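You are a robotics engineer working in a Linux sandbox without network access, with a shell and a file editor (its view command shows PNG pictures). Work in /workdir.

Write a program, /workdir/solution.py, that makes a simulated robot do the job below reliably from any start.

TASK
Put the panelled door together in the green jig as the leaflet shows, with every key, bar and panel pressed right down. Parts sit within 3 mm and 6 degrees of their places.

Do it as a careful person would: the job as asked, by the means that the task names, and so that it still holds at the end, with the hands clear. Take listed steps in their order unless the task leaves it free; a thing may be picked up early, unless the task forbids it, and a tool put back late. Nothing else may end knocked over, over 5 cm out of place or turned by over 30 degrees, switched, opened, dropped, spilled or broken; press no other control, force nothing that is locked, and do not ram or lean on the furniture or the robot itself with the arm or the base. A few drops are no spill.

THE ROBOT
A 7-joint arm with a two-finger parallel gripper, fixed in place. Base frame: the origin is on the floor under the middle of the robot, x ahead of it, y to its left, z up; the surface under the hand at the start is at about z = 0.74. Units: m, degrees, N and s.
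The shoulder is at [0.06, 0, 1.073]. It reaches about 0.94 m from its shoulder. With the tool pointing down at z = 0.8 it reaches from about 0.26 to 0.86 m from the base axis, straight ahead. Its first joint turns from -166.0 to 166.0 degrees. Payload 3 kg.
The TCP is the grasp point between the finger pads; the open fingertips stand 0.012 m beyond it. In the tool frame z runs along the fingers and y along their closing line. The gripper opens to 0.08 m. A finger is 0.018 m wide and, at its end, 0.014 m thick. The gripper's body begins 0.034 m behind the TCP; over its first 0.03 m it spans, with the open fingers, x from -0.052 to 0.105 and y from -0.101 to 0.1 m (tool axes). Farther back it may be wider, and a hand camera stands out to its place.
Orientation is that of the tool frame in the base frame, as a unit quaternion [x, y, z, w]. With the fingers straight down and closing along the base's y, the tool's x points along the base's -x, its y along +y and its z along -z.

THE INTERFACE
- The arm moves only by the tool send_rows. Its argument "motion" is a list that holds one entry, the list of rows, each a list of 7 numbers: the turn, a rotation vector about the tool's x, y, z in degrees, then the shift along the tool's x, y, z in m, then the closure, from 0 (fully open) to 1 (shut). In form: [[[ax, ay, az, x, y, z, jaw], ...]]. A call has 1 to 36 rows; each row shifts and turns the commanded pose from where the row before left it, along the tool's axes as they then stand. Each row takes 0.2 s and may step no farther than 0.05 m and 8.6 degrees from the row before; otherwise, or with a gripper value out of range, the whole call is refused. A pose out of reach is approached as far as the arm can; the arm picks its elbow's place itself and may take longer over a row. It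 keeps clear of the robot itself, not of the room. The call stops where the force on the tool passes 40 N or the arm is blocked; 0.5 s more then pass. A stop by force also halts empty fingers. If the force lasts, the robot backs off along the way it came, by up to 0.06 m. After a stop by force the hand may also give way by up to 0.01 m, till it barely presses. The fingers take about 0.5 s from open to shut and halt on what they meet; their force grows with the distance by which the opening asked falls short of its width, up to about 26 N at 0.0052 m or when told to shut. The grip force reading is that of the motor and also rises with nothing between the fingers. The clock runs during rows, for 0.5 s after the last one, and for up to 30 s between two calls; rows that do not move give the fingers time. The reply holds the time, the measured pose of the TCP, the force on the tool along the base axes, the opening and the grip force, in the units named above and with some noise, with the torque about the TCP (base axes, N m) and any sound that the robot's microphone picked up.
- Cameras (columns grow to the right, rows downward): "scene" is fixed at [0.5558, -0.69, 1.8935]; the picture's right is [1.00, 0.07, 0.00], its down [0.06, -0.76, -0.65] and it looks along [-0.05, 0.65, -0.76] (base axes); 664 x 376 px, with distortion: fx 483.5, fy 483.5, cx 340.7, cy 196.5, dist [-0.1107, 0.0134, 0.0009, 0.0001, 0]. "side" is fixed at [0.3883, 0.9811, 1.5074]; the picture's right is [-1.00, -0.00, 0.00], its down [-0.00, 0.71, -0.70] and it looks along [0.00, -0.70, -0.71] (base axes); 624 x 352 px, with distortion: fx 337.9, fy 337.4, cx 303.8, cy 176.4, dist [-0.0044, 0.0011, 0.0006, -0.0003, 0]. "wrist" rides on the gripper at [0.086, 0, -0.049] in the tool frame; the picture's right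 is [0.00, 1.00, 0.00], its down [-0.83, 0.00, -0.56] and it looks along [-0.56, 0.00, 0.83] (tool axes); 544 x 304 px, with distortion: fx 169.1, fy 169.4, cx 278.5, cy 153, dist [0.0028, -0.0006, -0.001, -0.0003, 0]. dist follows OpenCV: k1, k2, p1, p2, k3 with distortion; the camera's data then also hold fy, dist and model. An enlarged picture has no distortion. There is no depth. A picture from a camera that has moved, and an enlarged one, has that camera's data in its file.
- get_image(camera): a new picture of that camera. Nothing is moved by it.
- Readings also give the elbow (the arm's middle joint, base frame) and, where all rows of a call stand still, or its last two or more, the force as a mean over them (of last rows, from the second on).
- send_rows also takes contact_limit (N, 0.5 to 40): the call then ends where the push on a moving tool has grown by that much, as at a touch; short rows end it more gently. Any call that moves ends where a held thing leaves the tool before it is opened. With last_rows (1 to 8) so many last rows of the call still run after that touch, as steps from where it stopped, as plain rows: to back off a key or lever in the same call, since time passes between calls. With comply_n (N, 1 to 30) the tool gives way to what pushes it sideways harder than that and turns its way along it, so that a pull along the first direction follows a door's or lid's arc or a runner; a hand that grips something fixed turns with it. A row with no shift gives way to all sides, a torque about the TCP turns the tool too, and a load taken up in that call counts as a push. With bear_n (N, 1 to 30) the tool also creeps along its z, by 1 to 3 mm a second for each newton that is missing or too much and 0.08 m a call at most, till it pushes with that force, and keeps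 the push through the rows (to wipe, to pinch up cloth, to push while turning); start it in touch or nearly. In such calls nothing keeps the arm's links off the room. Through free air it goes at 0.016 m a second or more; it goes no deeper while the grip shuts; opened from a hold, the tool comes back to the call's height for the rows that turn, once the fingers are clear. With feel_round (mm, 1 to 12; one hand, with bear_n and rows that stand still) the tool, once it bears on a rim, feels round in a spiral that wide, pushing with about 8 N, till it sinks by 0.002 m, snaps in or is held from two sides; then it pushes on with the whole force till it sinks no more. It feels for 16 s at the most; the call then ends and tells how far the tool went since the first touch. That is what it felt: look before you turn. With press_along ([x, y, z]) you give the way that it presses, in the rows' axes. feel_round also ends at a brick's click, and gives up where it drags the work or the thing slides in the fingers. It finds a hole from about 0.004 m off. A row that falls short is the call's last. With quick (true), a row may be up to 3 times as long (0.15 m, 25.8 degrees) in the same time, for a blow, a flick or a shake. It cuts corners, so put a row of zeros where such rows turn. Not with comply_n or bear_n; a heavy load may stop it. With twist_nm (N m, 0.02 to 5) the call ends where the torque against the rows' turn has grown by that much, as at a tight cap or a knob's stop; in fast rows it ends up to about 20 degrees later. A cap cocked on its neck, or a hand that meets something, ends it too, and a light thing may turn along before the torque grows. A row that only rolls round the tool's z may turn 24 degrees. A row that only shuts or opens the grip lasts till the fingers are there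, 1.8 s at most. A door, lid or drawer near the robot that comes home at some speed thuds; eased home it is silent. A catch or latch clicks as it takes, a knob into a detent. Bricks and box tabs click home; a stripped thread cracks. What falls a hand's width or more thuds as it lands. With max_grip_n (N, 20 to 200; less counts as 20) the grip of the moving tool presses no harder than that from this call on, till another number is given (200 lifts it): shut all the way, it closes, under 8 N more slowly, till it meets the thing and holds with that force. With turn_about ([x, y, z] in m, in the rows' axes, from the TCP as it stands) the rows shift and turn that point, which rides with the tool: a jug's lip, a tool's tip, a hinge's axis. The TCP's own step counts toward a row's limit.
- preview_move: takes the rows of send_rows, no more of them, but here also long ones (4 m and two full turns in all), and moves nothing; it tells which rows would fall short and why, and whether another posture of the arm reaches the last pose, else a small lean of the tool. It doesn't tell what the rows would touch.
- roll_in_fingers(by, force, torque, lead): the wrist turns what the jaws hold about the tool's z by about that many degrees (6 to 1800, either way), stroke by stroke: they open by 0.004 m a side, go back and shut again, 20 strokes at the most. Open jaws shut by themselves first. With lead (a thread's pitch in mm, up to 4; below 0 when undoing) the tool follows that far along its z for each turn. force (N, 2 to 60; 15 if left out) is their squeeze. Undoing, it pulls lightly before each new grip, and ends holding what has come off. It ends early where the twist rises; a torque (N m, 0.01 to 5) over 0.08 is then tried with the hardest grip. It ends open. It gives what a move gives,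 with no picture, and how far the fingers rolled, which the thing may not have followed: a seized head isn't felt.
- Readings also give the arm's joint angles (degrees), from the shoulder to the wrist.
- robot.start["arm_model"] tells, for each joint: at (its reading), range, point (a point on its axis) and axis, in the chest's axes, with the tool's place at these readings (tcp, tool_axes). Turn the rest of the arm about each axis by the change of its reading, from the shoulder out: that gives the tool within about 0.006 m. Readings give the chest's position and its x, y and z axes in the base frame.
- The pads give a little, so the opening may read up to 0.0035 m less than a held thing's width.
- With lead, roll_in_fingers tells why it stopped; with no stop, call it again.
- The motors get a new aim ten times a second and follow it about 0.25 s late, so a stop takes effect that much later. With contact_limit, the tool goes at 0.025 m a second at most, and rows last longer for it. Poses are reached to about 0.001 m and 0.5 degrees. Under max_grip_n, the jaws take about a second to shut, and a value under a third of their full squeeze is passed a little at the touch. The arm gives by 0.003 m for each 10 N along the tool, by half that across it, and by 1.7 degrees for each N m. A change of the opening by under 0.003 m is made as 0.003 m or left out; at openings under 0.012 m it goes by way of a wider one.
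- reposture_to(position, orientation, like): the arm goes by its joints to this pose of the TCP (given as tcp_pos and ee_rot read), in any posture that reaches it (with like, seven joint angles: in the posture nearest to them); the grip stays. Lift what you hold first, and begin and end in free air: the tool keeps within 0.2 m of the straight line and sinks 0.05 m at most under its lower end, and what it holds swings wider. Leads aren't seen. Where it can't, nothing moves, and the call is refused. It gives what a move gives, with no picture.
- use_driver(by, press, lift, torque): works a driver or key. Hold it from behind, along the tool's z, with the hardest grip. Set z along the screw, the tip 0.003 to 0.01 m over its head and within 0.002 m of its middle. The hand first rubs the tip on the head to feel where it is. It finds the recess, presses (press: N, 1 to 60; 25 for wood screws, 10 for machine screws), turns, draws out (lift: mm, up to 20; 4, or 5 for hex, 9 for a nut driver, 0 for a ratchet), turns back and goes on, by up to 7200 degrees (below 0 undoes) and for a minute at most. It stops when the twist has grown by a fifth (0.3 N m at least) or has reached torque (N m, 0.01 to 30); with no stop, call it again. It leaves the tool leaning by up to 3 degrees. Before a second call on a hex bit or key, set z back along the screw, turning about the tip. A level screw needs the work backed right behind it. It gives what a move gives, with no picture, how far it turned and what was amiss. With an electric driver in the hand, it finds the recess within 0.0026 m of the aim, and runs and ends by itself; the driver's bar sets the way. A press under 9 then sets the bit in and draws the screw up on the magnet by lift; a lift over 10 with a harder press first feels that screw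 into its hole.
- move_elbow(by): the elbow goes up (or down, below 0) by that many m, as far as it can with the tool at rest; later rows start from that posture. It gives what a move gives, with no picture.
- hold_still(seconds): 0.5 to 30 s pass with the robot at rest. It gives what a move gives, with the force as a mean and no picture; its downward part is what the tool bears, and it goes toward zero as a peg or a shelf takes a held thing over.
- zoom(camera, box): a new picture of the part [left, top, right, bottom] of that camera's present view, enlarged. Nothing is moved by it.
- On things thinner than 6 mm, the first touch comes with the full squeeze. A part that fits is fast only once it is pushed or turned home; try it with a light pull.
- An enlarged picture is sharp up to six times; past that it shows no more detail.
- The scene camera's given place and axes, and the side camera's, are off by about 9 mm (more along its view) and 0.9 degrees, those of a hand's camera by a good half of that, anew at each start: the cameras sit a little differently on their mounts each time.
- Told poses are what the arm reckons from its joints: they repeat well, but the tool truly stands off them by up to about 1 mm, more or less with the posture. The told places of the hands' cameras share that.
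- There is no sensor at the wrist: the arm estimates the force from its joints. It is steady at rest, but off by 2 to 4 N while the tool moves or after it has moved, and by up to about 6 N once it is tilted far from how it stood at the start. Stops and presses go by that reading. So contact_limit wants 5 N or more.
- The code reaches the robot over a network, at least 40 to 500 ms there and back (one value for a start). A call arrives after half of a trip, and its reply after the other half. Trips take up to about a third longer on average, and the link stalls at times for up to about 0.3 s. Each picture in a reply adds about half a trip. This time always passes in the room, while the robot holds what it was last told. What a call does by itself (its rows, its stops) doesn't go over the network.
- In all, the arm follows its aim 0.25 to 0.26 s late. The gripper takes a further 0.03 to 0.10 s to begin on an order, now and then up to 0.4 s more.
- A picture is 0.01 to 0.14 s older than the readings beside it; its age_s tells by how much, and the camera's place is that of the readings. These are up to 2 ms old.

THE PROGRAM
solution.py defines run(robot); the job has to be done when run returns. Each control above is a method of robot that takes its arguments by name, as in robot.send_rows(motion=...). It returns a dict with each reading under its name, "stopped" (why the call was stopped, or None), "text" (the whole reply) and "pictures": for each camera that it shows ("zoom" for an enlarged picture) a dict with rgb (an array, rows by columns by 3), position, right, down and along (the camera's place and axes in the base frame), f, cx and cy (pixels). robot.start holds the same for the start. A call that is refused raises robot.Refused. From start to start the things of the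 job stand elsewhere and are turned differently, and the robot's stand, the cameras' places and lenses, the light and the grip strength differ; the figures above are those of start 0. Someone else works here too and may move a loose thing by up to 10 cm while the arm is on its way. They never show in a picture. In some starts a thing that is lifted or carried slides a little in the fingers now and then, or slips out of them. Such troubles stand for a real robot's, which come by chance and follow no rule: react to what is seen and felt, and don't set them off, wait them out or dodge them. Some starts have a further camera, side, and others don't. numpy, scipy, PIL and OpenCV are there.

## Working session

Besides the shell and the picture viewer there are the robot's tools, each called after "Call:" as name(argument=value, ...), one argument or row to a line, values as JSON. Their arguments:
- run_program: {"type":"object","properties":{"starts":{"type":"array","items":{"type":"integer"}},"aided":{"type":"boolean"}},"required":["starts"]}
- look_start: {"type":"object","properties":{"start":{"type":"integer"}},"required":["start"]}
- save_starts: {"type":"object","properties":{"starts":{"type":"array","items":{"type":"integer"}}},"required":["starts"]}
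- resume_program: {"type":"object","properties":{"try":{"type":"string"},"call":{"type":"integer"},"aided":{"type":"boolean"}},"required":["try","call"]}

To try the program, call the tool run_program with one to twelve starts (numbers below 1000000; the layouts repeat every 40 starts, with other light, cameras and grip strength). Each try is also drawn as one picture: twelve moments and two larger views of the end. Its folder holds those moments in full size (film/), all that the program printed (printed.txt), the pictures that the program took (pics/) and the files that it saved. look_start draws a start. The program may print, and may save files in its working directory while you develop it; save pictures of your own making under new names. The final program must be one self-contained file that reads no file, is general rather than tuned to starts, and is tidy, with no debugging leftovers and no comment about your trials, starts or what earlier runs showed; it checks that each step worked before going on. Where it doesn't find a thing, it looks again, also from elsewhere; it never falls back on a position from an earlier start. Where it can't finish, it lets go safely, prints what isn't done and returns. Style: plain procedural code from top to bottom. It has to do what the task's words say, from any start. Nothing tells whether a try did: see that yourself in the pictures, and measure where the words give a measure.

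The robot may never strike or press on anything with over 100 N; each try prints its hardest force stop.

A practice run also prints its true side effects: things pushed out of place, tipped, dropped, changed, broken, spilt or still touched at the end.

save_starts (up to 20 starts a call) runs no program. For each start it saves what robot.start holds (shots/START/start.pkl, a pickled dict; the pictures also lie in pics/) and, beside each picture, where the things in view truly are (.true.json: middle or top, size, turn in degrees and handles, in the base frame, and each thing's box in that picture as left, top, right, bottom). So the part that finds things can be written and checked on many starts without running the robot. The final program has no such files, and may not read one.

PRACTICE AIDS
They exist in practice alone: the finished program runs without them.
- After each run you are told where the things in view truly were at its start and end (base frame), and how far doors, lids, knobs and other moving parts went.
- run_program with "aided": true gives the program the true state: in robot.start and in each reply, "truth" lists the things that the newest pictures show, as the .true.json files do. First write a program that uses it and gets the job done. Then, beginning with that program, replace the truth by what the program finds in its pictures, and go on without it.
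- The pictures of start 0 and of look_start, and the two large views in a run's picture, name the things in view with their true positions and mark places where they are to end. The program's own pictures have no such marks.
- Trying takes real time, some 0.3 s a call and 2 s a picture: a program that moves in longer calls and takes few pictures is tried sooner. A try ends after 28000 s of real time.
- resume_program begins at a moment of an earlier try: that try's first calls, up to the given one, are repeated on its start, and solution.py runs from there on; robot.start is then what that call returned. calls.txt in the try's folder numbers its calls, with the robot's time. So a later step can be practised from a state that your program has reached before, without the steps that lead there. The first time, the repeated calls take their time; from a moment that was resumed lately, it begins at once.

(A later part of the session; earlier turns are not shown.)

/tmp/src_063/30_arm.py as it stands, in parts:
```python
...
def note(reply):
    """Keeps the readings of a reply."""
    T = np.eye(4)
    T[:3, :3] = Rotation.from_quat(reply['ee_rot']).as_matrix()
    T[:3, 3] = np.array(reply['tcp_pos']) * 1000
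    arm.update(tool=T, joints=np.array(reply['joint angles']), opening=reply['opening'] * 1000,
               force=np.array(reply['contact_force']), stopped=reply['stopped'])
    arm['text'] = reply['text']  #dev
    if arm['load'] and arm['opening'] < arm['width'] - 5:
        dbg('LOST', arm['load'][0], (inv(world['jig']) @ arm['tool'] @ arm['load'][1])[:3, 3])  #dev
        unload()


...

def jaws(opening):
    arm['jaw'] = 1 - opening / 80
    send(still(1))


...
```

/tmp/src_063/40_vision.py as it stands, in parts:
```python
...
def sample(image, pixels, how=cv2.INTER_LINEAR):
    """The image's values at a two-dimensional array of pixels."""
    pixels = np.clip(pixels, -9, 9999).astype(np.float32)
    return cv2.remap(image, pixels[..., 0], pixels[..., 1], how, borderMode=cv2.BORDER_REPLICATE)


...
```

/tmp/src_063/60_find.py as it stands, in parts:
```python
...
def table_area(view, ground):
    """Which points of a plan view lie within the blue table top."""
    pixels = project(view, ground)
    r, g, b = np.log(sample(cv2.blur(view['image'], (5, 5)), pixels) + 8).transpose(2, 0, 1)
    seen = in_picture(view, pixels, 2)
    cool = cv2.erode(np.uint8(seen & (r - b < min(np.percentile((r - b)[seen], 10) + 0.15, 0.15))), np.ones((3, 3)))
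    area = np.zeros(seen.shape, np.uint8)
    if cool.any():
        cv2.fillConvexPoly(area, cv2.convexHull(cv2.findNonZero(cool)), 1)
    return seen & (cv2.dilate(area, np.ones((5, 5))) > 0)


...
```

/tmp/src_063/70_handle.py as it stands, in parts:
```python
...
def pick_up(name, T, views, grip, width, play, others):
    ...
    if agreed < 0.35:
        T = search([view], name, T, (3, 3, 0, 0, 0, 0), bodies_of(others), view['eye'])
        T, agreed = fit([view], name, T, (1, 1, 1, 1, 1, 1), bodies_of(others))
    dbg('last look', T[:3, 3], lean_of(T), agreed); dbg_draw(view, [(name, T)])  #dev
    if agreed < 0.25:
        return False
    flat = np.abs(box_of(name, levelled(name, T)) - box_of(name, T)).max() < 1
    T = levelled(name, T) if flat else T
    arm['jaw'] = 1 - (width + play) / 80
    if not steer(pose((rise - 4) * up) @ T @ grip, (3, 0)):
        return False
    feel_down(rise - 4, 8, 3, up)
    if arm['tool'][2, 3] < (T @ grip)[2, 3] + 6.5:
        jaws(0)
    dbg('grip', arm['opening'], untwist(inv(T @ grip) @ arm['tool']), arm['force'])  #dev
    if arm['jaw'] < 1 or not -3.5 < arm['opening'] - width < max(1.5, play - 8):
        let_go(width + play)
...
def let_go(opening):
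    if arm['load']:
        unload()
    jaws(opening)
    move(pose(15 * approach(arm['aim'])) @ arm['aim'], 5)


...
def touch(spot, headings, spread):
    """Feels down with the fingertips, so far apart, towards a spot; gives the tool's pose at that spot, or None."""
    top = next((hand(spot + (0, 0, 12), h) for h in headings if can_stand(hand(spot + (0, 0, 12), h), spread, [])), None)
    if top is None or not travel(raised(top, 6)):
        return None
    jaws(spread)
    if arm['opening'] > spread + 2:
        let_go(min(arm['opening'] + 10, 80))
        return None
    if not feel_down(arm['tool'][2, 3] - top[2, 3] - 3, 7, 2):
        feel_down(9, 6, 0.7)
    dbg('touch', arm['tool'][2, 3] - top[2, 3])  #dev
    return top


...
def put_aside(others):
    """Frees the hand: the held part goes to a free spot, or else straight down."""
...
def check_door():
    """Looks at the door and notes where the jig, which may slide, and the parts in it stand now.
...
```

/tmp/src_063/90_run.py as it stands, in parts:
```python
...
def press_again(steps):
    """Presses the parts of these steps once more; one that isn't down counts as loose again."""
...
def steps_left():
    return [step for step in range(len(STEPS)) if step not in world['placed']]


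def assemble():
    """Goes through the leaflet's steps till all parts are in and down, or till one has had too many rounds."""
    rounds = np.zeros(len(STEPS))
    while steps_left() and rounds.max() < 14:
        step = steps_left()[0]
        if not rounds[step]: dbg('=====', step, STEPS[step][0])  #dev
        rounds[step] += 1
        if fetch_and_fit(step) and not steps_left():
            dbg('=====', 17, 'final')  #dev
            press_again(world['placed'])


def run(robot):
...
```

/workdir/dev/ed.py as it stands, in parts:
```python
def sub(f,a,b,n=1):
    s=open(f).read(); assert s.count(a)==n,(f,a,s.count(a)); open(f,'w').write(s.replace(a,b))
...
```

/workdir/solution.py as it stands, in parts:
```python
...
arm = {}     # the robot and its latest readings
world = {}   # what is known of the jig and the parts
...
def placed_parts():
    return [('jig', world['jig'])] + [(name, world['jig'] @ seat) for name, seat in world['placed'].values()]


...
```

```bash
cd /workdir && cat src/10_geom.py | head -60; sed -n 1,194p src/40_vision.py; python -m pyflakes --version
```

```text
# ---------------------------------------------------------------- poses (4 x 4, lengths in mm)

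def pose(at=(0, 0, 0), yaw=0.0):
    T = turn((0, 0, yaw))
    T[:3, 3] = at
    return T


def turn(degrees):
    T = np.eye(4)
    T[:3, :3] = Rotation.from_rotvec(degrees, degrees=True).as_matrix()
    return T


def inv(T):
    return np.linalg.inv(T)


def apply(T, points):
    return np.asarray(points, float) @ T[:3, :3].T + T[:3, 3]


def twist(v):
    """The pose of a shift (mm) and a rotation vector (degrees)."""
    return pose(v[:3]) @ turn(v[3:])


def untwist(T):
    return np.r_[T[:3, 3], Rotation.from_matrix(T[:3, :3]).as_rotvec(degrees=True)]


def yaw_of(T):
    return np.degrees(np.arctan2(T[1, 0], T[0, 0]))


def lean_of(T):
    return np.degrees(np.arccos(np.clip(T[2, 2], -1, 1)))


def unit(v):
    return v / (np.linalg.norm(v, axis=-1, keepdims=True) + 1e-12)


# ---------------------------------------------------------------- solids made of convex pieces

def plane(normal, point):
    n = unit(np.array(normal, float))
    return np.r_[n, -n @ point]


def prism(outline, z0, z1, bevel=0.0, rise=None, foot=0.0):
    """Planes round a convex, anticlockwise outline; the top rim may be bevelled and the foot chamfered."""
    rise = bevel if rise is None else rise
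    planes = [plane((0, 0, -1), (0, 0, z0)), plane((0, 0, 1), (0, 0, z1))]
    for a, b in zip(outline, outline[1:] + outline[:1]):
        n = unit(np.array([b[1] - a[1], a[0] - b[0]], float))
        planes.append(plane((*n, 0), (*a, 0)))
        if bevel:


# ---------------------------------------------------------------- pictures

def told_pose(shot):
    T = pose(np.array(shot['position']) * 1000)
    T[:3, :3] = Rotation.from_matrix(np.array([shot['right'], shot['down'], shot['along']]).T).as_matrix()
    return T


def take(camera, points=None, most=4.0):
    """A new view, enlarged round the points (wrist camera only) by no more than most."""
    whole = arm['robot'].start['pictures'][camera]
    size = np.array(whole['rgb'].shape[1::-1])
    middle, span = size / 2, size
    if points is not None:
        lens = {'eye': arm['tool'] @ arm['mount'], 'f': whole['f'], 'centre': (whole['cx'], whole['cy'])}
        pixels = np.clip(project(lens, points), 0, size)
        span = size * np.clip(((np.ptp(pixels, axis=0) + 12) / size).max(), 1 / most, 1)
        middle = np.clip((pixels.min(0) + pixels.max(0)) / 2, span / 2, size - span / 2)
    box = np.r_[middle - span / 2, middle + span / 2].round().astype(int).tolist()
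    shot = arm['robot'].zoom(camera=camera, box=box)['pictures']['zoom']
    view = {'image': shot['rgb'].astype(np.float32), 'f': shot['f'], 'centre': np.array([shot['cx'], shot['cy']]) - 0.5,
            'told': told_pose(shot), 'eye': told_pose(shot), 'fingers': []}
    if camera == 'wrist':
        view.update(reading=arm['tool'], opening=arm['opening'])
        mount_view(view)
    dbg_view(view)  #dev
    return view


def mount_view(view):
    """Works out where the tool, the camera and the fingers truly were."""
    view['tool'] = pose(-arm['offset']) @ view['told'] @ inv(arm['told mount'])
    view['eye'] = view['tool'] @ arm['mount']
    view['fingers'] = fingers_at(view['tool'], view['opening'])


def fingers_at(tool, opening):
    return [(world['models']['finger'], tool @ pose(yaw=a) @ pose((0, opening / 2, 0))) for a in (0, 180)]


def bodies_of(parts):
    return [(world['models'][name], T) for name, T in parts]


def centre_of(name, T):
    model = world['models'][name]
    return apply(T, (model['low'] + model['high']) / 2)


def project(view, points):
    q = apply(inv(view['eye']), points)
    return q[..., :2] / np.maximum(q[..., 2:], 1) * view['f'] + view['centre']


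def in_picture(view, pixels, margin=0):
    return ((pixels > margin) & (pixels < np.array(view['image'].shape[1::-1]) - 1 - margin)).all(-1)


def sample(image, pixels, how=cv2.INTER_LINEAR):
    """The image's values at a two-dimensional array of pixels."""
    pixels = np.clip(pixels, -9, 9999).astype(np.float32)
    return cv2.remap(image, pixels[..., 0], pixels[..., 1], how, borderMode=cv2.BORDER_REPLICATE)


def grid(frame, half, step, z=0.0):
    """Points of a square grid in a frame's plane, rows along its y."""
    x, y = np.meshgrid(*2 * [np.arange(-half, half + step / 2, step)])
    return apply(frame, np.stack([x, y, 0 * x + z], -1))


# ---------------------------------------------------------------- fitting models to edges

def edges_of(view, model, T, others):
    """The edge points of a body that a view shows: their numbers, pixels and normals in the picture."""
    points = apply(T, model['points'])
    pixels = project(view, points)
    shown = np.flatnonzero(in_picture(view, pixels, 3))
    shown = shown[~hidden(points[shown], view['eye'][:3, 3], [(model, T)] + others + view['fingers'])]
    along = project(view, points[shown] + model['ways'][shown] @ T[:3, :3].T) - pixels[shown]
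    return shown, pixels[shown], along[:, ::-1] * (-1, 1)


def outline(view, model, T, others, apart):
    """Numbers and weights of the edge points that lie clear of the next edge by some pixels."""
    shown, pixels, normals = edges_of(view, model, T, others)
    if len(shown) < 3:
        return shown, np.zeros(len(shown))
    length = np.linalg.norm(normals, axis=1) * model['spacing']
    weights = np.minimum(length / 3, 1)
    if apart:
        near = [(m, S) for m, S in others + view['fingers'] if gap_between(model, T, m, S) < 30]
        for m, S in near:
            weights *= ~inside(m, apply(inv(S) @ T, model['points'][shown]), 1.2)
        crowd = np.vstack([pixels] + [edges_of(view, m, S, [(model, T)])[1] for m, S in near])
        offsets = crowd[cKDTree(crowd).query(pixels, min(16, len(crowd)))[1]] - pixels[:, None]
        across = np.abs((offsets * unit(normals)[:, None]).sum(-1))
        along = np.abs((offsets * unit(normals)[:, None, ::-1] * (1, -1)).sum(-1))
        weights *= np.where(((across > 0.4) & (across < apart) & (along < 1 + 0.6 * length[:, None])).any(1), 0.1, 1)
    return shown, weights


def gap_between(model, T, other, S):
    local = apply(inv(S) @ T, model['points'][::5])
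    return np.linalg.norm(np.maximum(0, np.maximum(other['low'] - local, local - other['high'])), axis=1).min()


def edge_offsets(view, points, ways, reach):
    """For each point: how far across its edge the picture has one, how clear that is, and the pixels per mm."""
    pixels = project(view, points)
    along = unit(project(view, points + 0.1 * ways) - pixels)
    normals = along[:, ::-1] * (-1, 1)
    steps = np.arange(-reach - 2, reach + 3)
    line = pixels[:, None] + steps[:, None] * normals[:, None]
    profile = sum(sample(view['image'], line + side * along[:, None], cv2.INTER_CUBIC) for side in (-1.5, 0, 1.5)) / 3
    slope = np.linalg.norm(profile[:, 2:] - profile[:, :-2], axis=-1) / 2
    clear = np.clip((slope[:, 1:-1] - 2) / (4 + 0.05 * profile[:, 2:-2].mean(-1)), 0, 2)
    clear *= (slope[:, 1:-1] >= slope[:, 2:]) & (slope[:, 1:-1] > slope[:, :-2]) & in_picture(view, line[:, 2:-2], 1)
    rows, best = np.arange(len(points)), (clear * np.exp(-2 * (steps[2:-2] / reach) ** 2)).argmax(1)
    a, b, c = (slope[rows, best + k] for k in range(3))
    offset = steps[best + 2] + np.clip(0.5 * (a - c) / np.minimum(a - 2 * b + c, -1e-6), -1, 1)
    q = apply(inv(view['eye']), points)
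    gain = np.c_[normals, -(normals * q[:, :2]).sum(1) / q[:, 2]] * view['f'] / q[:, 2:]
    return offset, np.minimum(clear[rows, best], 1), gain @ view['eye'][:3, :3].T


def edge_equations(view, model, T, seen, reach):
    """Edge points, with their pixels per mm, their offsets from the picture's edges and their weights."""
    shown, weights = seen
    points = apply(T, model['points'][shown])
    offset, clear, gain = edge_offsets(view, points, model['ways'][shown] @ T[:3, :3].T, max(reach, 3))
    return points, gain, offset, 0.3 * weights * clear / (1 + (offset / (0.3 * reach)) ** 2) ** 2


def agreement(views, name, T, others=()):
    """The share of a body's edges that the views bear out; its long edges and those at either end count alike."""
    model, agreed, total = world['models'][name], np.zeros(3), np.zeros(3)
    for view in views:
        shown, weights = outline(view, model, T, list(others), 2.0)
        if len(shown):
            points, ways = model['points'][shown], model['ways'][shown]
            offset, clear, _ = edge_offsets(view, apply(T, points), ways @ T[:3, :3].T, 3)
            group = np.where(np.abs(ways[:, 0]) > 0.9, 2, points[:, 0] > 0)
            agreed += np.bincount(group, weights * clear * np.exp(-0.5 * (offset / 0.8) ** 2), 3)
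            total += np.bincount(group, weights, 3)
    return np.cbrt(np.prod((agreed + 2 * agreed.sum() / (total.sum() + 2)) / (total + 2)))


def jacobian_in(frame, points, gain):
    """How the offsets change with a twist given in a frame."""
    local = gain @ frame[:3, :3]
    return np.c_[local, np.radians(np.cross(apply(inv(frame), points), local))]


def correction(views, parts, frame, sigma, others=(), start=np.eye(4), reaches=(6, 4, 3, 2)):
    """The small motion, held back by sigma (a twist in the frame), that lays parts on the edges in the views."""
    stiffness, C = np.array(sigma, float) ** -2, start
    for reach in reaches:
        moved = [(model, C @ T) for model, T in bodies_of(parts)]
        seen = [(view, k, outline(view, *moved[k], moved[:k] + moved[k + 1:] + list(others), 2.5 * (reach <= 3)))
                for view in views for k in range(len(parts))]
        for _ in range(3):
            H, b = np.diag(stiffness), -stiffness * untwist(inv(frame) @ C @ frame)
            for view, k, edges in seen:
                if len(edges[0]):
                    points, gain, offset, weight = edge_equations(view, moved[k][0], C @ parts[k][1], edges, reach)
                    J = jacobian_in(frame, points, gain)
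                    H, b = H + J.T @ (J * weight[:, None]), b + J.T @ (weight * offset)
            C = frame @ twist(np.linalg.solve(H, b)) @ inv(frame) @ C
    return C


def fit(views, name, T, sigma, others=(), frame=None, prior=None, reaches=(6, 4, 3, 2)):
    """A body's pose refined from T, held near the prior, and how well the views agree with it."""
    prior = T if prior is None else prior
    frame = pose(centre_of(name, prior) - prior[:3, 3]) @ prior if frame is None else frame
    T = correction(views, [(name, prior)], frame, sigma, others, T @ inv(prior), reaches) @ prior
    return T, agreement(views, name, T, others)


def edge_maps(view, blur):
    """How clearly an edge of each of twelve directions runs through each pixel."""
    if ('maps', blur) not in view:
        image = cv2.GaussianBlur(view['image'], (0, 0), 0.8)
        gx, gy = (cv2.Sobel(image, -1, k, 1 - k, scale=1 / 8) for k in (1, 0))
        xx, xy, yy = (cv2.GaussianBlur((a * b).sum(-1), (0, 0), 1) for a, b in ((gx, gx), (gx, gy), (gy, gy)))
        level = xx + yy + (4 + 0.06 * image.mean(-1)) ** 2
        maps = [((xx - yy) * np.cos(a) + 2 * xy * np.sin(a)) / level for a in np.radians(np.arange(0, 360, 30))]
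        maps = [cv2.GaussianBlur((np.maximum(m, 0) ** 2).astype(np.float32), (0, 0), blur) for m in maps]
        view['maps', blur] = np.pad(maps, ((0, 0), (1, 1), (1, 1)))
    return view['maps', blur]
python3.13: No module named pyflakes
```

```bash
cd /workdir && export OMP_NUM_THREADS=1 && python - <<'EOF'
exec(open('dev/ed.py').read())
sub('src/30_arm.py','''def jaws(opening):
    arm['jaw'] = 1 - opening / 80
''','''def closure(opening):
    return max(0.0, 1 - opening / 80)


def jaws(opening):
    arm['jaw'] = closure(opening)
''')
sub('src/70_handle.py',"arm['jaw'] = 1 - (width + play) / 80","arm['jaw'] = closure(width + play)")
sub('src/70_handle.py',"let_go(min(arm['opening'] + 10, 80))","let_go(arm['opening'] + 10)")
sub('src/90_run.py','''            press_again(world['placed'])
''','''            press_again(world['placed'])
            press_again(check_door())
''')
sub('src/90_run.py','''    assemble()
    if steps_left():
''','''    try:
        assemble()
    except robot.Refused as refusal:
        print('The robot refused a call:', refusal)
        if arm['load']:
            put_aside(placed_parts() + world['loose'])
    if steps_left():
''')
EOF
./build.sh final && awk 'length>130' solution.py; python - <<'EOF'
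import ast,re
s=open('/workdir/solution.py').read(); t=ast.parse(s)
for f in t.body:
    if isinstance(f,ast.FunctionDef):
        if len(re.findall(r'\b'+f.name+r'\b',s))<2: print('unused',f.name)
        stores={n.id for n in ast.walk(f) if isinstance(n,ast.Name) and isinstance(n.ctx,ast.Store)}|{a.arg for a in f.args.args}
        loads={n.id for n in ast.walk(f) if isinstance(n,ast.Name) and isinstance(n.ctx,ast.Load)}
        if stores-loads-{'_'}: print(f.name,stores-loads-{'_'})
print(re.findall(r'dbg|truth|open\(|#dev',s))
EOF
grep -n "arm\['text'\]\|arm\['force'\]" solution.py; ./build.sh dev/tail_drop.py
```

```text
1677 solution.py
table_area {'g'}
unused run
[]
1806 solution.py
```

```bash
cd /workdir && export OMP_NUM_THREADS=1 && python - <<'EOF'
exec(open('dev/ed.py').read())
sub('src/30_arm.py','''opening=reply['opening'] * 1000,
               force=np.array(reply['contact_force']), stopped=reply['stopped'])
''','''opening=reply['opening'] * 1000, stopped=reply['stopped'])
    arm['force'] = np.array(reply['contact_force'])  #dev
''')
sub('src/60_find.py',"    r, g, b = np.log(sample(cv2.blur(view['image'], (5, 5))","    r, _, b = np.log(sample(cv2.blur(view['image'], (5, 5))")
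EOF
./build.sh dev/tail_drop.py; rm -rf /tmp/src_064; cp -r src /tmp/src_064; rm -rf runs/0[0-4][0-9]_start*/film
```

```text
1806 solution.py
```

Call:
run_program(
  starts=[8,128,147,153,156,159,160,164,165,169,170,174],
  aided=true,
)

```text
start 8: the program ran to its end; ended at 1850 s after 1161 calls; force stops 0; side effects: none; picture: runs/064_start8/film.png
truly, at the start (base frame, m): long mitred stile middle [0.463, 0.368, 0.757], turned -5.0 degrees; short mitred rail middle [0.493, 0.229, 0.757], turned -5.0 degrees; short cross bar middle [0.408, -0.382, 0.754], turned 1.0 degrees; long mitred stile middle [0.457, 0.3, 0.757], turned -5.0 degrees; short mitred rail middle [0.487, 0.161, 0.757], turned -5.0 degrees; short cross bar middle [0.408, -0.422, 0.754], turned 1.0 degrees; long middle bar middle [0.427, -0.338, 0.757], turned 1.0 degrees; walnut panel middle [0.31, -0.532, 0.758], turned -89.0 degrees; walnut panel middle [0.46, -0.529, 0.758], turned -89.0 degrees; oak panel middle [0.385, -0.531, 0.758], turned -89.0 degrees; oak panel middle [0.551, -0.454, 0.758], turned -89.0 degrees; walnut panel middle [0.535, -0.528, 0.758], turned -89.0 degrees; walnut panel middle [0.299, -0.46, 0.758], turned -89.0 degrees; butterfly key middle [0.291, 0.233, 0.76], turned -157.0 degrees; butterfly key middle [0.306, 0.183, 0.76], turned -97.0 degrees; butterfly key middle [0.356, 0.235, 0.76], turned -89.0 degrees
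truly, at the end (base frame, m): long mitred stile middle [0.383, -0.09, 0.763], turned -90.0 degrees; short mitred rail middle [0.467, 0.03, 0.763], turned -180.0 degrees; short cross bar middle [0.467, -0.053, 0.766], turned 0.0 degrees; long mitred stile middle [0.551, -0.091, 0.763], turned 90.0 degrees; short mitred rail middle [0.468, -0.212, 0.763], turned 0.0 degrees; short cross bar middle [0.467, -0.128, 0.765], turned 0.0 degrees; long middle bar middle [0.468, -0.091, 0.763], turned 90.0 degrees; walnut panel middle [0.431, -0.017, 0.769], turned -90.0 degrees; walnut panel middle [0.504, -0.164, 0.769], turned -90.0 degrees; oak panel middle [0.505, -0.09, 0.769], turned -90.0 degrees; oak panel middle [0.431, -0.09, 0.769], turned -90.0 degrees; walnut panel middle [0.43, -0.164, 0.769], turned -90.0 degrees; walnut panel middle [0.504, -0.017, 0.769], turned -90.0 degrees; butterfly key middle [0.382, -0.212, 0.771], turned 134.0 degrees; butterfly key middle [0.552, 0.031, 0.771], turned -45.0 degrees; butterfly key middle [0.383, 0.032, 0.771], turned -135.0 degrees
real 2036 s; cpu 179 s; MB 381 calls 1161 placed 17

start 128: the program ran to its end; ended at 1933 s after 1151 calls; force stops 1, the hardest at 40 N; side effects: none; picture: runs/064_start128/film.png
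truly, at the start (base frame, m): long mitred stile middle [0.462, 0.368, 0.757], turned -5.0 degrees; short mitred rail middle [0.493, 0.229, 0.757], turned -5.0 degrees; short cross bar middle [0.408, -0.382, 0.754], turned 1.0 degrees; long mitred stile middle [0.457, 0.301, 0.757], turned -5.0 degrees; short mitred rail middle [0.487, 0.161, 0.757], turned -5.0 degrees; short cross bar middle [0.409, -0.422, 0.754], turned 1.0 degrees; long middle bar middle [0.427, -0.338, 0.757], turned 1.0 degrees; walnut panel middle [0.31, -0.532, 0.758], turned -89.0 degrees; walnut panel middle [0.46, -0.529, 0.758], turned -89.0 degrees; oak panel middle [0.385, -0.531, 0.758], turned -89.0 degrees; oak panel middle [0.551, -0.454, 0.758], turned -89.0 degrees; walnut panel middle [0.535, -0.528, 0.758], turned -89.0 degrees; walnut panel middle [0.299, -0.46, 0.758], turned -89.0 degrees; butterfly key middle [0.291, 0.233, 0.76], turned -157.0 degrees; butterfly key middle [0.306, 0.183, 0.76], turned -97.0 degrees; butterfly key middle [0.356, 0.235, 0.76], turned -89.0 degrees
truly, at the end (base frame, m): long mitred stile middle [0.384, -0.09, 0.763], turned -90.0 degrees; short mitred rail middle [0.469, 0.031, 0.763], turned 180.0 degrees; short cross bar middle [0.469, -0.053, 0.765], turned 0.0 degrees; long mitred stile middle [0.553, -0.09, 0.763], turned 90.0 degrees; short mitred rail middle [0.469, -0.211, 0.763], turned 0.0 degrees; short cross bar middle [0.469, -0.127, 0.766], turned 0.0 degrees; long middle bar middle [0.469, -0.09, 0.763], turned 90.0 degrees; walnut panel middle [0.432, -0.016, 0.769], turned -90.0 degrees; walnut panel middle [0.505, -0.164, 0.769], turned 180.0 degrees; oak panel middle [0.506, -0.09, 0.769], turned -90.0 degrees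; oak panel middle [0.432, -0.09, 0.769], turned -90.0 degrees; walnut panel middle [0.431, -0.164, 0.769], turned -90.0 degrees; walnut panel middle [0.506, -0.016, 0.769], turned -90.0 degrees; butterfly key middle [0.553, 0.032, 0.771], turned -45.0 degrees; butterfly key middle [0.554, -0.212, 0.771], turned -135.0 degrees; butterfly key middle [0.384, 0.032, 0.771], turned -135.0 degrees
real 2197 s; cpu 149 s; MB 373 calls 1151 placed 17

start 147: the program ran to its end; ended at 1887 s after 1147 calls; force stops 0; side effects: none; picture: runs/064_start147/film.png
truly, at the start (base frame, m): long mitred stile middle [0.14, 0.582, 0.757], turned 42.0 degrees; short mitred rail middle [0.262, 0.51, 0.757], turned 42.0 degrees; short cross bar middle [0.649, 0.04, 0.754], turned 45.0 degrees; long mitred stile middle [0.185, 0.532, 0.757], turned 42.0 degrees; short mitred rail middle [0.308, 0.459, 0.757], turned 42.0 degrees; short cross bar middle [0.677, 0.012, 0.754], turned 45.0 degrees; long middle bar middle [0.632, 0.086, 0.757], turned 45.0 degrees; walnut panel middle [0.683, -0.135, 0.758], turned -45.0 degrees; walnut panel middle [0.789, -0.029, 0.758], turned -45.0 degrees; oak panel middle [0.736, -0.082, 0.758], turned -45.0 degrees; oak panel middle [0.802, 0.088, 0.758], turned -45.0 degrees; walnut panel middle [0.872, 0.039, 0.758], turned 38.0 degrees; walnut panel middle [0.625, -0.091, 0.758], turned -45.0 degrees; butterfly key middle [0.131, 0.383, 0.76], turned -58.0 degrees; butterfly key middle [0.15, 0.343, 0.76], turned -43.0 degrees; butterfly key middle [0.165, 0.413, 0.76], turned -42.0 degrees
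truly, at the end (base frame, m): long mitred stile middle [0.406, 0.207, 0.763], turned -45.0 degrees; short mitred rail middle [0.38, 0.352, 0.763], turned -135.0 degrees; short cross bar middle [0.44, 0.293, 0.766], turned 45.0 degrees; long mitred stile middle [0.525, 0.326, 0.763], turned 135.0 degrees; short mitred rail middle [0.551, 0.181, 0.763], turned 45.0 degrees; short cross bar middle [0.492, 0.241, 0.765], turned 45.0 degrees; long middle bar middle [0.466, 0.267, 0.763], turned 135.0 degrees; walnut panel middle [0.387, 0.293, 0.769], turned -45.0 degrees; walnut panel middle [0.544, 0.241, 0.769], turned -45.0 degrees; oak panel middle [0.439, 0.241, 0.769], turned -45.0 degrees; oak panel middle [0.492, 0.292, 0.769], turned -45.0 degrees; walnut panel middle [0.492, 0.188, 0.769], turned 45.0 degrees; walnut panel middle [0.44, 0.345, 0.769], turned -45.0 degrees; butterfly key middle [0.319, 0.293, 0.771], turned -90.0 degrees; butterfly key middle [0.491, 0.12, 0.771], turned 0.0 degrees; butterfly key middle [0.44, 0.412, 0.771], turned -1.0 degrees
real 2155 s; cpu 188 s; MB 381 calls 1147 placed 17

start 153: the program ran to its end; ended at 1962 s after 1127 calls; force stops 0; side effects: none; picture: runs/064_start153/film.png
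truly, at the start (base frame, m): long mitred stile middle [0.269, 0.588, 0.757], turned 46.0 degrees; short mitred rail middle [0.395, 0.523, 0.757], turned 46.0 degrees; short cross bar middle [0.739, 0.07, 0.754], turned 48.0 degrees; long mitred stile middle [0.317, 0.54, 0.757], turned 46.0 degrees; short mitred rail middle [0.444, 0.475, 0.757], turned 46.0 degrees; short cross bar middle [0.769, 0.043, 0.754], turned 48.0 degrees; long middle bar middle [0.72, 0.114, 0.757], turned 48.0 degrees; walnut panel middle [0.782, -0.104, 0.758], turned -42.0 degrees; walnut panel middle [0.883, 0.007, 0.758], turned -42.0 degrees; oak panel middle [0.832, -0.048, 0.758], turned -42.0 degrees; oak panel middle [0.89, 0.125, 0.758], turned -42.0 degrees; walnut panel middle [0.933, 0.063, 0.758], turned -42.0 degrees; walnut panel middle [0.722, -0.063, 0.758], turned -42.0 degrees; butterfly key middle [0.272, 0.389, 0.76], turned -54.0 degrees; butterfly key middle [0.296, 0.342, 0.76], turned -15.0 degrees; butterfly key middle [0.303, 0.421, 0.76], turned -38.0 degrees
truly, at the end (base frame, m): long mitred stile middle [0.513, 0.243, 0.763], turned -45.0 degrees; short mitred rail middle [0.658, 0.217, 0.763], turned 45.0 degrees; short cross bar middle [0.546, 0.329, 0.766], turned 45.0 degrees; long mitred stile middle [0.632, 0.362, 0.763], turned 135.0 degrees; short mitred rail middle [0.487, 0.388, 0.763], turned -135.0 degrees; short cross bar middle [0.599, 0.277, 0.765], turned 45.0 degrees; long middle bar middle [0.573, 0.303, 0.763], turned 135.0 degrees; walnut panel middle [0.495, 0.329, 0.769], turned -45.0 degrees; walnut panel middle [0.651, 0.277, 0.769], turned -45.0 degrees; oak panel middle [0.546, 0.277, 0.769], turned -45.0 degrees; oak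 panel middle [0.599, 0.329, 0.769], turned -45.0 degrees; walnut panel middle [0.598, 0.224, 0.769], turned -45.0 degrees; walnut panel middle [0.546, 0.381, 0.769], turned -45.0 degrees; butterfly key middle [0.598, 0.156, 0.771], turned 0.0 degrees; butterfly key middle [0.547, 0.449, 0.771], turned 0.0 degrees; butterfly key middle [0.719, 0.277, 0.771], turned -90.0 degrees
real 2279 s; cpu 191 s; MB 380 calls 1127 placed 17

start 156: the program ran to its end; ended at 1457 s after 981 calls; force stops 0; side effects: none; picture: runs/064_start156/film.png
truly, at the start (base frame, m): long mitred stile middle [0.446, 0.397, 0.757], turned 0.0 degrees; short mitred rail middle [0.489, 0.262, 0.757], turned 0.0 degrees; short cross bar middle [0.428, -0.288, 0.754], turned -3.0 degrees; long mitred stile middle [0.447, 0.329, 0.757], turned 0.0 degrees; short mitred rail middle [0.49, 0.194, 0.757], turned 0.0 degrees; short cross bar middle [0.426, -0.328, 0.754], turned -3.0 degrees; long middle bar middle [0.45, -0.245, 0.757], turned -3.0 degrees; walnut panel middle [0.32, -0.43, 0.758], turned -93.0 degrees; walnut panel middle [0.47, -0.438, 0.758], turned -93.0 degrees; oak panel middle [0.395, -0.434, 0.758], turned -93.0 degrees; oak panel middle [0.566, -0.369, 0.758], turned -93.0 degrees; walnut panel middle [0.574, -0.461, 0.758], turned 31.0 degrees; walnut panel middle [0.314, -0.357, 0.758], turned -93.0 degrees; butterfly key middle [0.307, 0.254, 0.76], turned -100.0 degrees; butterfly key middle [0.308, 0.198, 0.76], turned -92.0 degrees; butterfly key middle [0.352, 0.255, 0.76], turned -84.0 degrees
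truly, at the end (base frame, m): long mitred stile middle [0.384, -0.041, 0.763], turned -90.0 degrees; short mitred rail middle [0.468, 0.08, 0.763], turned -180.0 degrees; short cross bar middle [0.467, -0.003, 0.766], turned 0.0 degrees; long mitred stile middle [0.551, -0.04, 0.763], turned 90.0 degrees; short mitred rail middle [0.467, -0.162, 0.763], turned 0.0 degrees; short cross bar middle [0.467, -0.077, 0.765], turned 0.0 degrees; long middle bar middle [0.468, -0.04, 0.763], turned 90.0 degrees; walnut panel middle [0.431, 0.033, 0.769], turned -90.0 degrees; walnut panel middle [0.505, -0.115, 0.769], turned -90.0 degrees; oak panel middle [0.505, -0.04, 0.769], turned -91.0 degrees; oak panel middle [0.431, -0.04, 0.769], turned -90.0 degrees; walnut panel middle [0.431, -0.115, 0.769], turned 90.0 degrees; walnut panel middle [0.504, 0.033, 0.769], turned -90.0 degrees; butterfly key middle [0.552, 0.082, 0.771], turned -45.0 degrees; butterfly key middle [0.553, -0.162, 0.771], turned -135.0 degrees; butterfly key middle [0.382, 0.081, 0.771], turned -135.0 degrees
real 1679 s; cpu 102 s; MB 380 calls 981 placed 17

start 159: the program ran to its end; ended at 1942 s after 811 calls; force stops 0; side effects: none; picture: runs/064_start159/film.png
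truly, at the start (base frame, m): long mitred stile middle [0.202, 0.575, 0.757], turned 48.0 degrees; short mitred rail middle [0.331, 0.514, 0.757], turned 48.0 degrees; short cross bar middle [0.698, 0.049, 0.754], turned 50.0 degrees; long mitred stile middle [0.252, 0.529, 0.757], turned 48.0 degrees; short mitred rail middle [0.381, 0.468, 0.757], turned 48.0 degrees; short cross bar middle [0.729, 0.023, 0.754], turned 50.0 degrees; long middle bar middle [0.677, 0.092, 0.757], turned 50.0 degrees; walnut panel middle [0.748, -0.123, 0.758], turned -40.0 degrees; walnut panel middle [0.844, -0.008, 0.758], turned -40.0 degrees; oak panel middle [0.796, -0.065, 0.758], turned -40.0 degrees; oak panel middle [0.846, 0.11, 0.758], turned -40.0 degrees; walnut panel middle [0.936, 0.074, 0.758], turned -150.0 degrees; walnut panel middle [0.686, -0.084, 0.758], turned -40.0 degrees; butterfly key middle [0.144, 0.364, 0.752], turned 56.0 degrees; butterfly key middle [0.234, 0.327, 0.76], turned 32.0 degrees; butterfly key middle [0.24, 0.399, 0.76], turned -98.0 degrees
truly, at the end (base frame, m): long mitred stile middle [0.476, 0.206, 0.763], turned -45.0 degrees; short mitred rail middle [0.449, 0.351, 0.763], turned -135.0 degrees; short cross bar middle [0.698, 0.049, 0.754], turned 50.0 degrees; long mitred stile middle [0.594, 0.325, 0.763], turned 135.0 degrees; short mitred rail middle [0.621, 0.18, 0.763], turned 45.0 degrees; short cross bar middle [0.729, 0.023, 0.754], turned 50.0 degrees; long middle bar middle [0.254, 0.527, 0.756], turned 51.0 degrees; walnut panel middle [0.747, -0.123, 0.758], turned -40.0 degrees; walnut panel middle [0.844, -0.007, 0.758], turned -40.0 degrees; oak panel middle [0.796, -0.065, 0.758], turned -40.0 degrees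; oak panel middle [0.846, 0.111, 0.758], turned -40.0 degrees; walnut panel middle [0.936, 0.075, 0.758], turned -151.0 degrees; walnut panel middle [0.686, -0.084, 0.758], turned -40.0 degrees; butterfly key middle [0.681, 0.24, 0.771], turned 90.0 degrees; butterfly key middle [0.508, 0.412, 0.771], turned 1.0 degrees; butterfly key middle [0.561, 0.119, 0.771], turned -180.0 degrees
Not done: middle bar, cross bar, cross bar, oak panel, oak panel, walnut panel, walnut panel, walnut panel, walnut panel
real 2194 s; cpu 802 s; MB 380 calls 811 placed 8

start 160: the program ran to its end; ended at 1856 s after 1232 calls; force stops 0; side effects: none; picture: runs/064_start160/film.png
truly, at the start (base frame, m): long mitred stile middle [0.199, 0.567, 0.757], turned 45.0 degrees; short mitred rail middle [0.324, 0.5, 0.757], turned 45.0 degrees; short cross bar middle [0.704, 0.065, 0.754], turned 45.0 degrees; long mitred stile middle [0.247, 0.519, 0.757], turned 45.0 degrees; short mitred rail middle [0.372, 0.451, 0.757], turned 45.0 degrees; short cross bar middle [0.732, 0.036, 0.754], turned 45.0 degrees; long middle bar middle [0.688, 0.11, 0.757], turned 45.0 degrees; walnut panel middle [0.737, -0.111, 0.758], turned -45.0 degrees; walnut panel middle [0.844, -0.006, 0.758], turned -45.0 degrees; oak panel middle [0.79, -0.058, 0.758], turned -45.0 degrees; oak panel middle [0.857, 0.112, 0.758], turned -45.0 degrees; walnut panel middle [0.921, 0.058, 0.758], turned -116.0 degrees; walnut panel middle [0.679, -0.067, 0.758], turned -45.0 degrees; butterfly key middle [0.199, 0.368, 0.76], turned -55.0 degrees; butterfly key middle [0.23, 0.312, 0.76], turned -70.0 degrees; butterfly key middle [0.231, 0.399, 0.76], turned -39.0 degrees
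truly, at the end (base frame, m): long mitred stile middle [0.477, 0.207, 0.763], turned -45.0 degrees; short mitred rail middle [0.622, 0.181, 0.763], turned 45.0 degrees; short cross bar middle [0.511, 0.293, 0.765], turned 45.0 degrees; long mitred stile middle [0.596, 0.326, 0.763], turned 135.0 degrees; short mitred rail middle [0.451, 0.352, 0.763], turned -135.0 degrees; short cross bar middle [0.563, 0.241, 0.765], turned 45.0 degrees; long middle bar middle [0.537, 0.267, 0.763], turned 135.0 degrees; walnut panel middle [0.615, 0.241, 0.769], turned -45.0 degrees; walnut panel middle [0.458, 0.292, 0.769], turned -45.0 degrees; oak panel middle [0.511, 0.24, 0.769], turned -45.0 degrees; oak panel middle [0.563, 0.293, 0.769], turned -45.0 degrees; walnut panel middle [0.563, 0.188, 0.769], turned -135.0 degrees; walnut panel middle [0.511, 0.345, 0.769], turned -45.0 degrees; butterfly key middle [0.51, 0.413, 0.771], turned 0.0 degrees; butterfly key middle [0.39, 0.292, 0.771], turned -90.0 degrees; butterfly key middle [0.683, 0.24, 0.771], turned -90.0 degrees
real 2107 s; cpu 184 s; MB 380 calls 1232 placed 17

start 164: the program ran to its end; ended at 1611 s after 1024 calls; force stops 1, the hardest at 40 N; side effects: none; picture: runs/064_start164/film.png
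truly, at the start (base frame, m): long mitred stile middle [0.263, 0.681, 0.757], turned 48.0 degrees; short mitred rail middle [0.353, 0.548, 0.757], turned 48.0 degrees; short cross bar middle [0.696, 0.111, 0.754], turned 46.0 degrees; long mitred stile middle [0.275, 0.563, 0.757], turned 48.0 degrees; short mitred rail middle [0.403, 0.502, 0.757], turned 48.0 degrees; short cross bar middle [0.724, 0.083, 0.754], turned 46.0 degrees; long middle bar middle [0.678, 0.156, 0.757], turned 46.0 degrees; walnut panel middle [0.732, -0.064, 0.758], turned -44.0 degrees; walnut panel middle [0.836, 0.044, 0.758], turned -44.0 degrees; oak panel middle [0.784, -0.01, 0.758], turned -44.0 degrees; oak panel middle [0.848, 0.161, 0.758], turned -44.0 degrees; walnut panel middle [0.932, 0.107, 0.758], turned -6.0 degrees; walnut panel middle [0.673, -0.021, 0.758], turned -44.0 degrees; butterfly key middle [0.235, 0.41, 0.76], turned -52.0 degrees; butterfly key middle [0.276, 0.372, 0.76], turned -44.0 degrees; butterfly key middle [0.265, 0.443, 0.76], turned -36.0 degrees
truly, at the end (base frame, m): long mitred stile middle [0.475, 0.277, 0.763], turned -45.0 degrees; short mitred rail middle [0.449, 0.423, 0.763], turned -135.0 degrees; short cross bar middle [0.509, 0.363, 0.765], turned 45.0 degrees; long mitred stile middle [0.594, 0.396, 0.763], turned 135.0 degrees; short mitred rail middle [0.62, 0.252, 0.763], turned 45.0 degrees; short cross bar middle [0.561, 0.311, 0.765], turned 45.0 degrees; long middle bar middle [0.535, 0.337, 0.763], turned 135.0 degrees; walnut panel middle [0.613, 0.312, 0.769], turned -45.0 degrees; walnut panel middle [0.699, 0.227, 0.754], turned 133.0 degrees; oak panel middle [0.561, 0.364, 0.769], turned -45.0 degrees; oak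 panel middle [0.508, 0.311, 0.769], turned -45.0 degrees; walnut panel middle [0.456, 0.364, 0.769], turned 45.0 degrees; walnut panel middle [0.509, 0.416, 0.769], turned -45.0 degrees; butterfly key middle [0.508, 0.483, 0.771], turned 0.0 degrees; butterfly key middle [0.681, 0.311, 0.771], turned -90.0 degrees; butterfly key middle [0.388, 0.363, 0.771], turned -91.0 degrees
Not done: walnut panel
real 1589 s; cpu 178 s; MB 379 calls 1024 placed 16

start 165: the program ran to its end; ended at 1835 s after 935 calls; force stops 0; side effects: none; picture: runs/064_start165/film.png
truly, at the start (base frame, m): long mitred stile middle [0.171, 0.666, 0.757], turned 42.0 degrees; short mitred rail middle [0.292, 0.593, 0.757], turned 42.0 degrees; short cross bar middle [0.645, 0.16, 0.754], turned 46.0 degrees; long mitred stile middle [0.216, 0.616, 0.757], turned 42.0 degrees; short mitred rail middle [0.338, 0.542, 0.757], turned 42.0 degrees; short cross bar middle [0.674, 0.132, 0.754], turned 46.0 degrees; long middle bar middle [0.628, 0.205, 0.757], turned 46.0 degrees; walnut panel middle [0.682, -0.015, 0.758], turned -44.0 degrees; walnut panel middle [0.787, 0.093, 0.758], turned -44.0 degrees; oak panel middle [0.734, 0.039, 0.758], turned -44.0 degrees; oak panel middle [0.797, 0.211, 0.758], turned -44.0 degrees; walnut panel middle [0.839, 0.147, 0.758], turned -44.0 degrees; walnut panel middle [0.624, 0.028, 0.758], turned -44.0 degrees; butterfly key middle [0.16, 0.467, 0.76], turned -58.0 degrees; butterfly key middle [0.198, 0.425, 0.76], turned -50.0 degrees; butterfly key middle [0.194, 0.497, 0.76], turned -42.0 degrees
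truly, at the end (base frame, m): long mitred stile middle [0.44, 0.313, 0.763], turned -45.0 degrees; short mitred rail middle [0.414, 0.458, 0.763], turned -135.0 degrees; short cross bar middle [0.473, 0.398, 0.765], turned 45.0 degrees; long mitred stile middle [0.559, 0.431, 0.763], turned 135.0 degrees; short mitred rail middle [0.585, 0.287, 0.763], turned 45.0 degrees; short cross bar middle [0.609, 0.247, 0.746], turned 45.0 degrees; long middle bar middle [0.5, 0.372, 0.763], turned 135.0 degrees; walnut panel middle [0.702, -0.035, 0.758], turned -43.0 degrees; walnut panel middle [0.787, 0.093, 0.758], turned -44.0 degrees; oak panel middle [0.734, 0.039, 0.758], turned -44.0 degrees; oak panel middle [0.797, 0.211, 0.758], turned -44.0 degrees; walnut panel middle [0.839, 0.147, 0.758], turned -44.0 degrees; walnut panel middle [0.624, 0.028, 0.758], turned -44.0 degrees; butterfly key middle [0.473, 0.519, 0.772], turned 0.0 degrees; butterfly key middle [0.646, 0.346, 0.772], turned -90.0 degrees; butterfly key middle [0.354, 0.398, 0.771], turned -90.0 degrees
Not done: cross bar, oak panel, oak panel, walnut panel, walnut panel, walnut panel, walnut panel
real 2102 s; cpu 665 s; MB 380 calls 935 placed 10

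start 169: the program ran to its end; ended at 1569 s after 1029 calls; force stops 0; side effects: none; picture: runs/064_start169/film.png
truly, at the start (base frame, m): long mitred stile middle [0.167, 0.664, 0.757], turned 44.0 degrees; short mitred rail middle [0.291, 0.595, 0.757], turned 44.0 degrees; short cross bar middle [0.655, 0.166, 0.754], turned 47.0 degrees; long mitred stile middle [0.214, 0.615, 0.757], turned 44.0 degrees; short mitred rail middle [0.338, 0.546, 0.757], turned 44.0 degrees; short cross bar middle [0.684, 0.139, 0.754], turned 47.0 degrees; long middle bar middle [0.636, 0.211, 0.757], turned 47.0 degrees; walnut panel middle [0.696, -0.008, 0.758], turned -43.0 degrees; walnut panel middle [0.798, 0.103, 0.758], turned -43.0 degrees; oak panel middle [0.747, 0.047, 0.758], turned -43.0 degrees; oak panel middle [0.805, 0.221, 0.758], turned -43.0 degrees; walnut panel middle [0.885, 0.159, 0.758], turned 133.0 degrees; walnut panel middle [0.636, 0.034, 0.758], turned -43.0 degrees; butterfly key middle [0.142, 0.472, 0.76], turned -103.0 degrees; butterfly key middle [0.209, 0.413, 0.76], turned -165.0 degrees; butterfly key middle [0.196, 0.496, 0.76], turned -40.0 degrees
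truly, at the end (base frame, m): long mitred stile middle [0.442, 0.314, 0.763], turned -45.0 degrees; short mitred rail middle [0.416, 0.459, 0.763], turned -135.0 degrees; short cross bar middle [0.475, 0.4, 0.765], turned 45.0 degrees; long mitred stile middle [0.561, 0.433, 0.763], turned 135.0 degrees; short mitred rail middle [0.587, 0.288, 0.763], turned 45.0 degrees; short cross bar middle [0.528, 0.347, 0.765], turned 45.0 degrees; long middle bar middle [0.501, 0.373, 0.763], turned 135.0 degrees; walnut panel middle [0.58, 0.347, 0.769], turned -45.0 degrees; walnut panel middle [0.423, 0.4, 0.769], turned -45.0 degrees; oak panel middle [0.527, 0.4, 0.769], turned -45.0 degrees; oak panel middle [0.475, 0.348, 0.769], turned -45.0 degrees; walnut panel middle [0.528, 0.295, 0.769], turned 135.0 degrees; walnut panel middle [0.475, 0.452, 0.769], turned -45.0 degrees; butterfly key middle [0.475, 0.52, 0.771], turned 180.0 degrees; butterfly key middle [0.648, 0.347, 0.771], turned 91.0 degrees; butterfly key middle [0.355, 0.399, 0.771], turned -92.0 degrees
real 1861 s; cpu 144 s; MB 374 calls 1029 placed 17

start 170: the program ran to its end; ended at 1873 s after 1262 calls; force stops 0; side effects: none; picture: runs/064_start170/film.png
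truly, at the start (base frame, m): long mitred stile middle [0.292, 0.707, 0.757], turned 57.0 degrees; short mitred rail middle [0.396, 0.593, 0.757], turned 44.0 degrees; short cross bar middle [0.721, 0.155, 0.754], turned 46.0 degrees; long mitred stile middle [0.318, 0.612, 0.757], turned 44.0 degrees; short mitred rail middle [0.444, 0.544, 0.757], turned 44.0 degrees; short cross bar middle [0.75, 0.127, 0.754], turned 46.0 degrees; long middle bar middle [0.704, 0.2, 0.757], turned 46.0 degrees; walnut panel middle [0.757, -0.02, 0.758], turned -44.0 degrees; walnut panel middle [0.862, 0.088, 0.758], turned -44.0 degrees; oak panel middle [0.81, 0.034, 0.758], turned -44.0 degrees; oak panel middle [0.874, 0.205, 0.758], turned -44.0 degrees; walnut panel middle [0.915, 0.141, 0.758], turned -44.0 degrees; walnut panel middle [0.699, 0.023, 0.758], turned -44.0 degrees; butterfly key middle [0.261, 0.45, 0.76], turned -63.0 degrees; butterfly key middle [0.31, 0.421, 0.76], turned -48.0 degrees; butterfly key middle [0.302, 0.492, 0.76], turned -40.0 degrees
truly, at the end (base frame, m): long mitred stile middle [0.512, 0.313, 0.763], turned -45.0 degrees; short mitred rail middle [0.486, 0.458, 0.763], turned -135.0 degrees; short cross bar middle [0.545, 0.399, 0.765], turned 45.0 degrees; long mitred stile middle [0.631, 0.432, 0.763], turned 135.0 degrees; short mitred rail middle [0.657, 0.287, 0.763], turned 45.0 degrees; short cross bar middle [0.598, 0.346, 0.765], turned 45.0 degrees; long middle bar middle [0.572, 0.372, 0.763], turned 135.0 degrees; walnut panel middle [0.65, 0.346, 0.769], turned -45.0 degrees; walnut panel middle [0.598, 0.294, 0.769], turned -45.0 degrees; oak panel middle [0.598, 0.399, 0.769], turned -45.0 degrees; oak panel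 middle [0.545, 0.346, 0.769], turned -45.0 degrees; walnut panel middle [0.545, 0.451, 0.769], turned -45.0 degrees; walnut panel middle [0.493, 0.399, 0.769], turned -45.0 degrees; butterfly key middle [0.717, 0.346, 0.771], turned -90.0 degrees; butterfly key middle [0.545, 0.519, 0.771], turned 0.0 degrees; butterfly key middle [0.426, 0.399, 0.771], turned 90.0 degrees
real 2187 s; cpu 198 s; MB 379 calls 1262 placed 17

start 174: the program ran to its end; ended at 1179 s after 698 calls; force stops 0; side effects: none; picture: runs/064_start174/film.png
truly, at the start (base frame, m): long mitred stile middle [0.451, 0.322, 0.757], turned -2.0 degrees; short mitred rail middle [0.488, 0.184, 0.757], turned -2.0 degrees; short cross bar middle [0.409, -0.41, 0.754], turned 2.0 degrees; long mitred stile middle [0.449, 0.254, 0.757], turned -2.0 degrees; short mitred rail middle [0.486, 0.117, 0.757], turned -2.0 degrees; short cross bar middle [0.41, -0.45, 0.754], turned 2.0 degrees; long middle bar middle [0.427, -0.365, 0.757], turned 2.0 degrees; walnut panel middle [0.313, -0.561, 0.758], turned -88.0 degrees; walnut panel middle [0.463, -0.556, 0.758], turned -88.0 degrees; oak panel middle [0.388, -0.559, 0.758], turned -88.0 degrees; oak panel middle [0.553, -0.479, 0.758], turned -88.0 degrees; walnut panel middle [0.538, -0.554, 0.758], turned -88.0 degrees; walnut panel middle [0.301, -0.489, 0.758], turned -88.0 degrees; butterfly key middle [0.303, 0.215, 0.76], turned -96.0 degrees; butterfly key middle [0.28, 0.138, 0.76], turned -14.0 degrees; butterfly key middle [0.341, 0.207, 0.76], turned -35.0 degrees
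truly, at the end (base frame, m): long mitred stile middle [0.381, -0.14, 0.763], turned -90.0 degrees; short mitred rail middle [0.466, -0.019, 0.763], turned 180.0 degrees; short cross bar middle [0.409, -0.398, 0.754], turned -3.0 degrees; long mitred stile middle [0.55, -0.14, 0.763], turned 90.0 degrees; short mitred rail middle [0.465, -0.261, 0.763], turned 0.0 degrees; short cross bar middle [0.451, 0.322, 0.754], turned -3.0 degrees; long middle bar middle [0.465, -0.141, 0.763], turned 90.0 degrees; walnut panel middle [0.313, -0.561, 0.758], turned -88.0 degrees; walnut panel middle [0.463, -0.556, 0.758], turned -88.0 degrees; oak panel middle [0.388, -0.558, 0.758], turned -88.0 degrees; oak panel middle [0.553, -0.479, 0.758], turned -88.0 degrees; walnut panel middle [0.538, -0.554, 0.758], turned -88.0 degrees; walnut panel middle [0.301, -0.489, 0.758], turned -88.0 degrees; butterfly key middle [0.38, -0.262, 0.771], turned -44.0 degrees; butterfly key middle [0.38, -0.018, 0.771], turned 44.0 degrees; butterfly key middle [0.55, -0.018, 0.771], turned -43.0 degrees
Not done: cross bar, cross bar, oak panel, oak panel, walnut panel, walnut panel, walnut panel, walnut panel
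real 1066 s; cpu 139 s; MB 381 calls 698 placed 9
```

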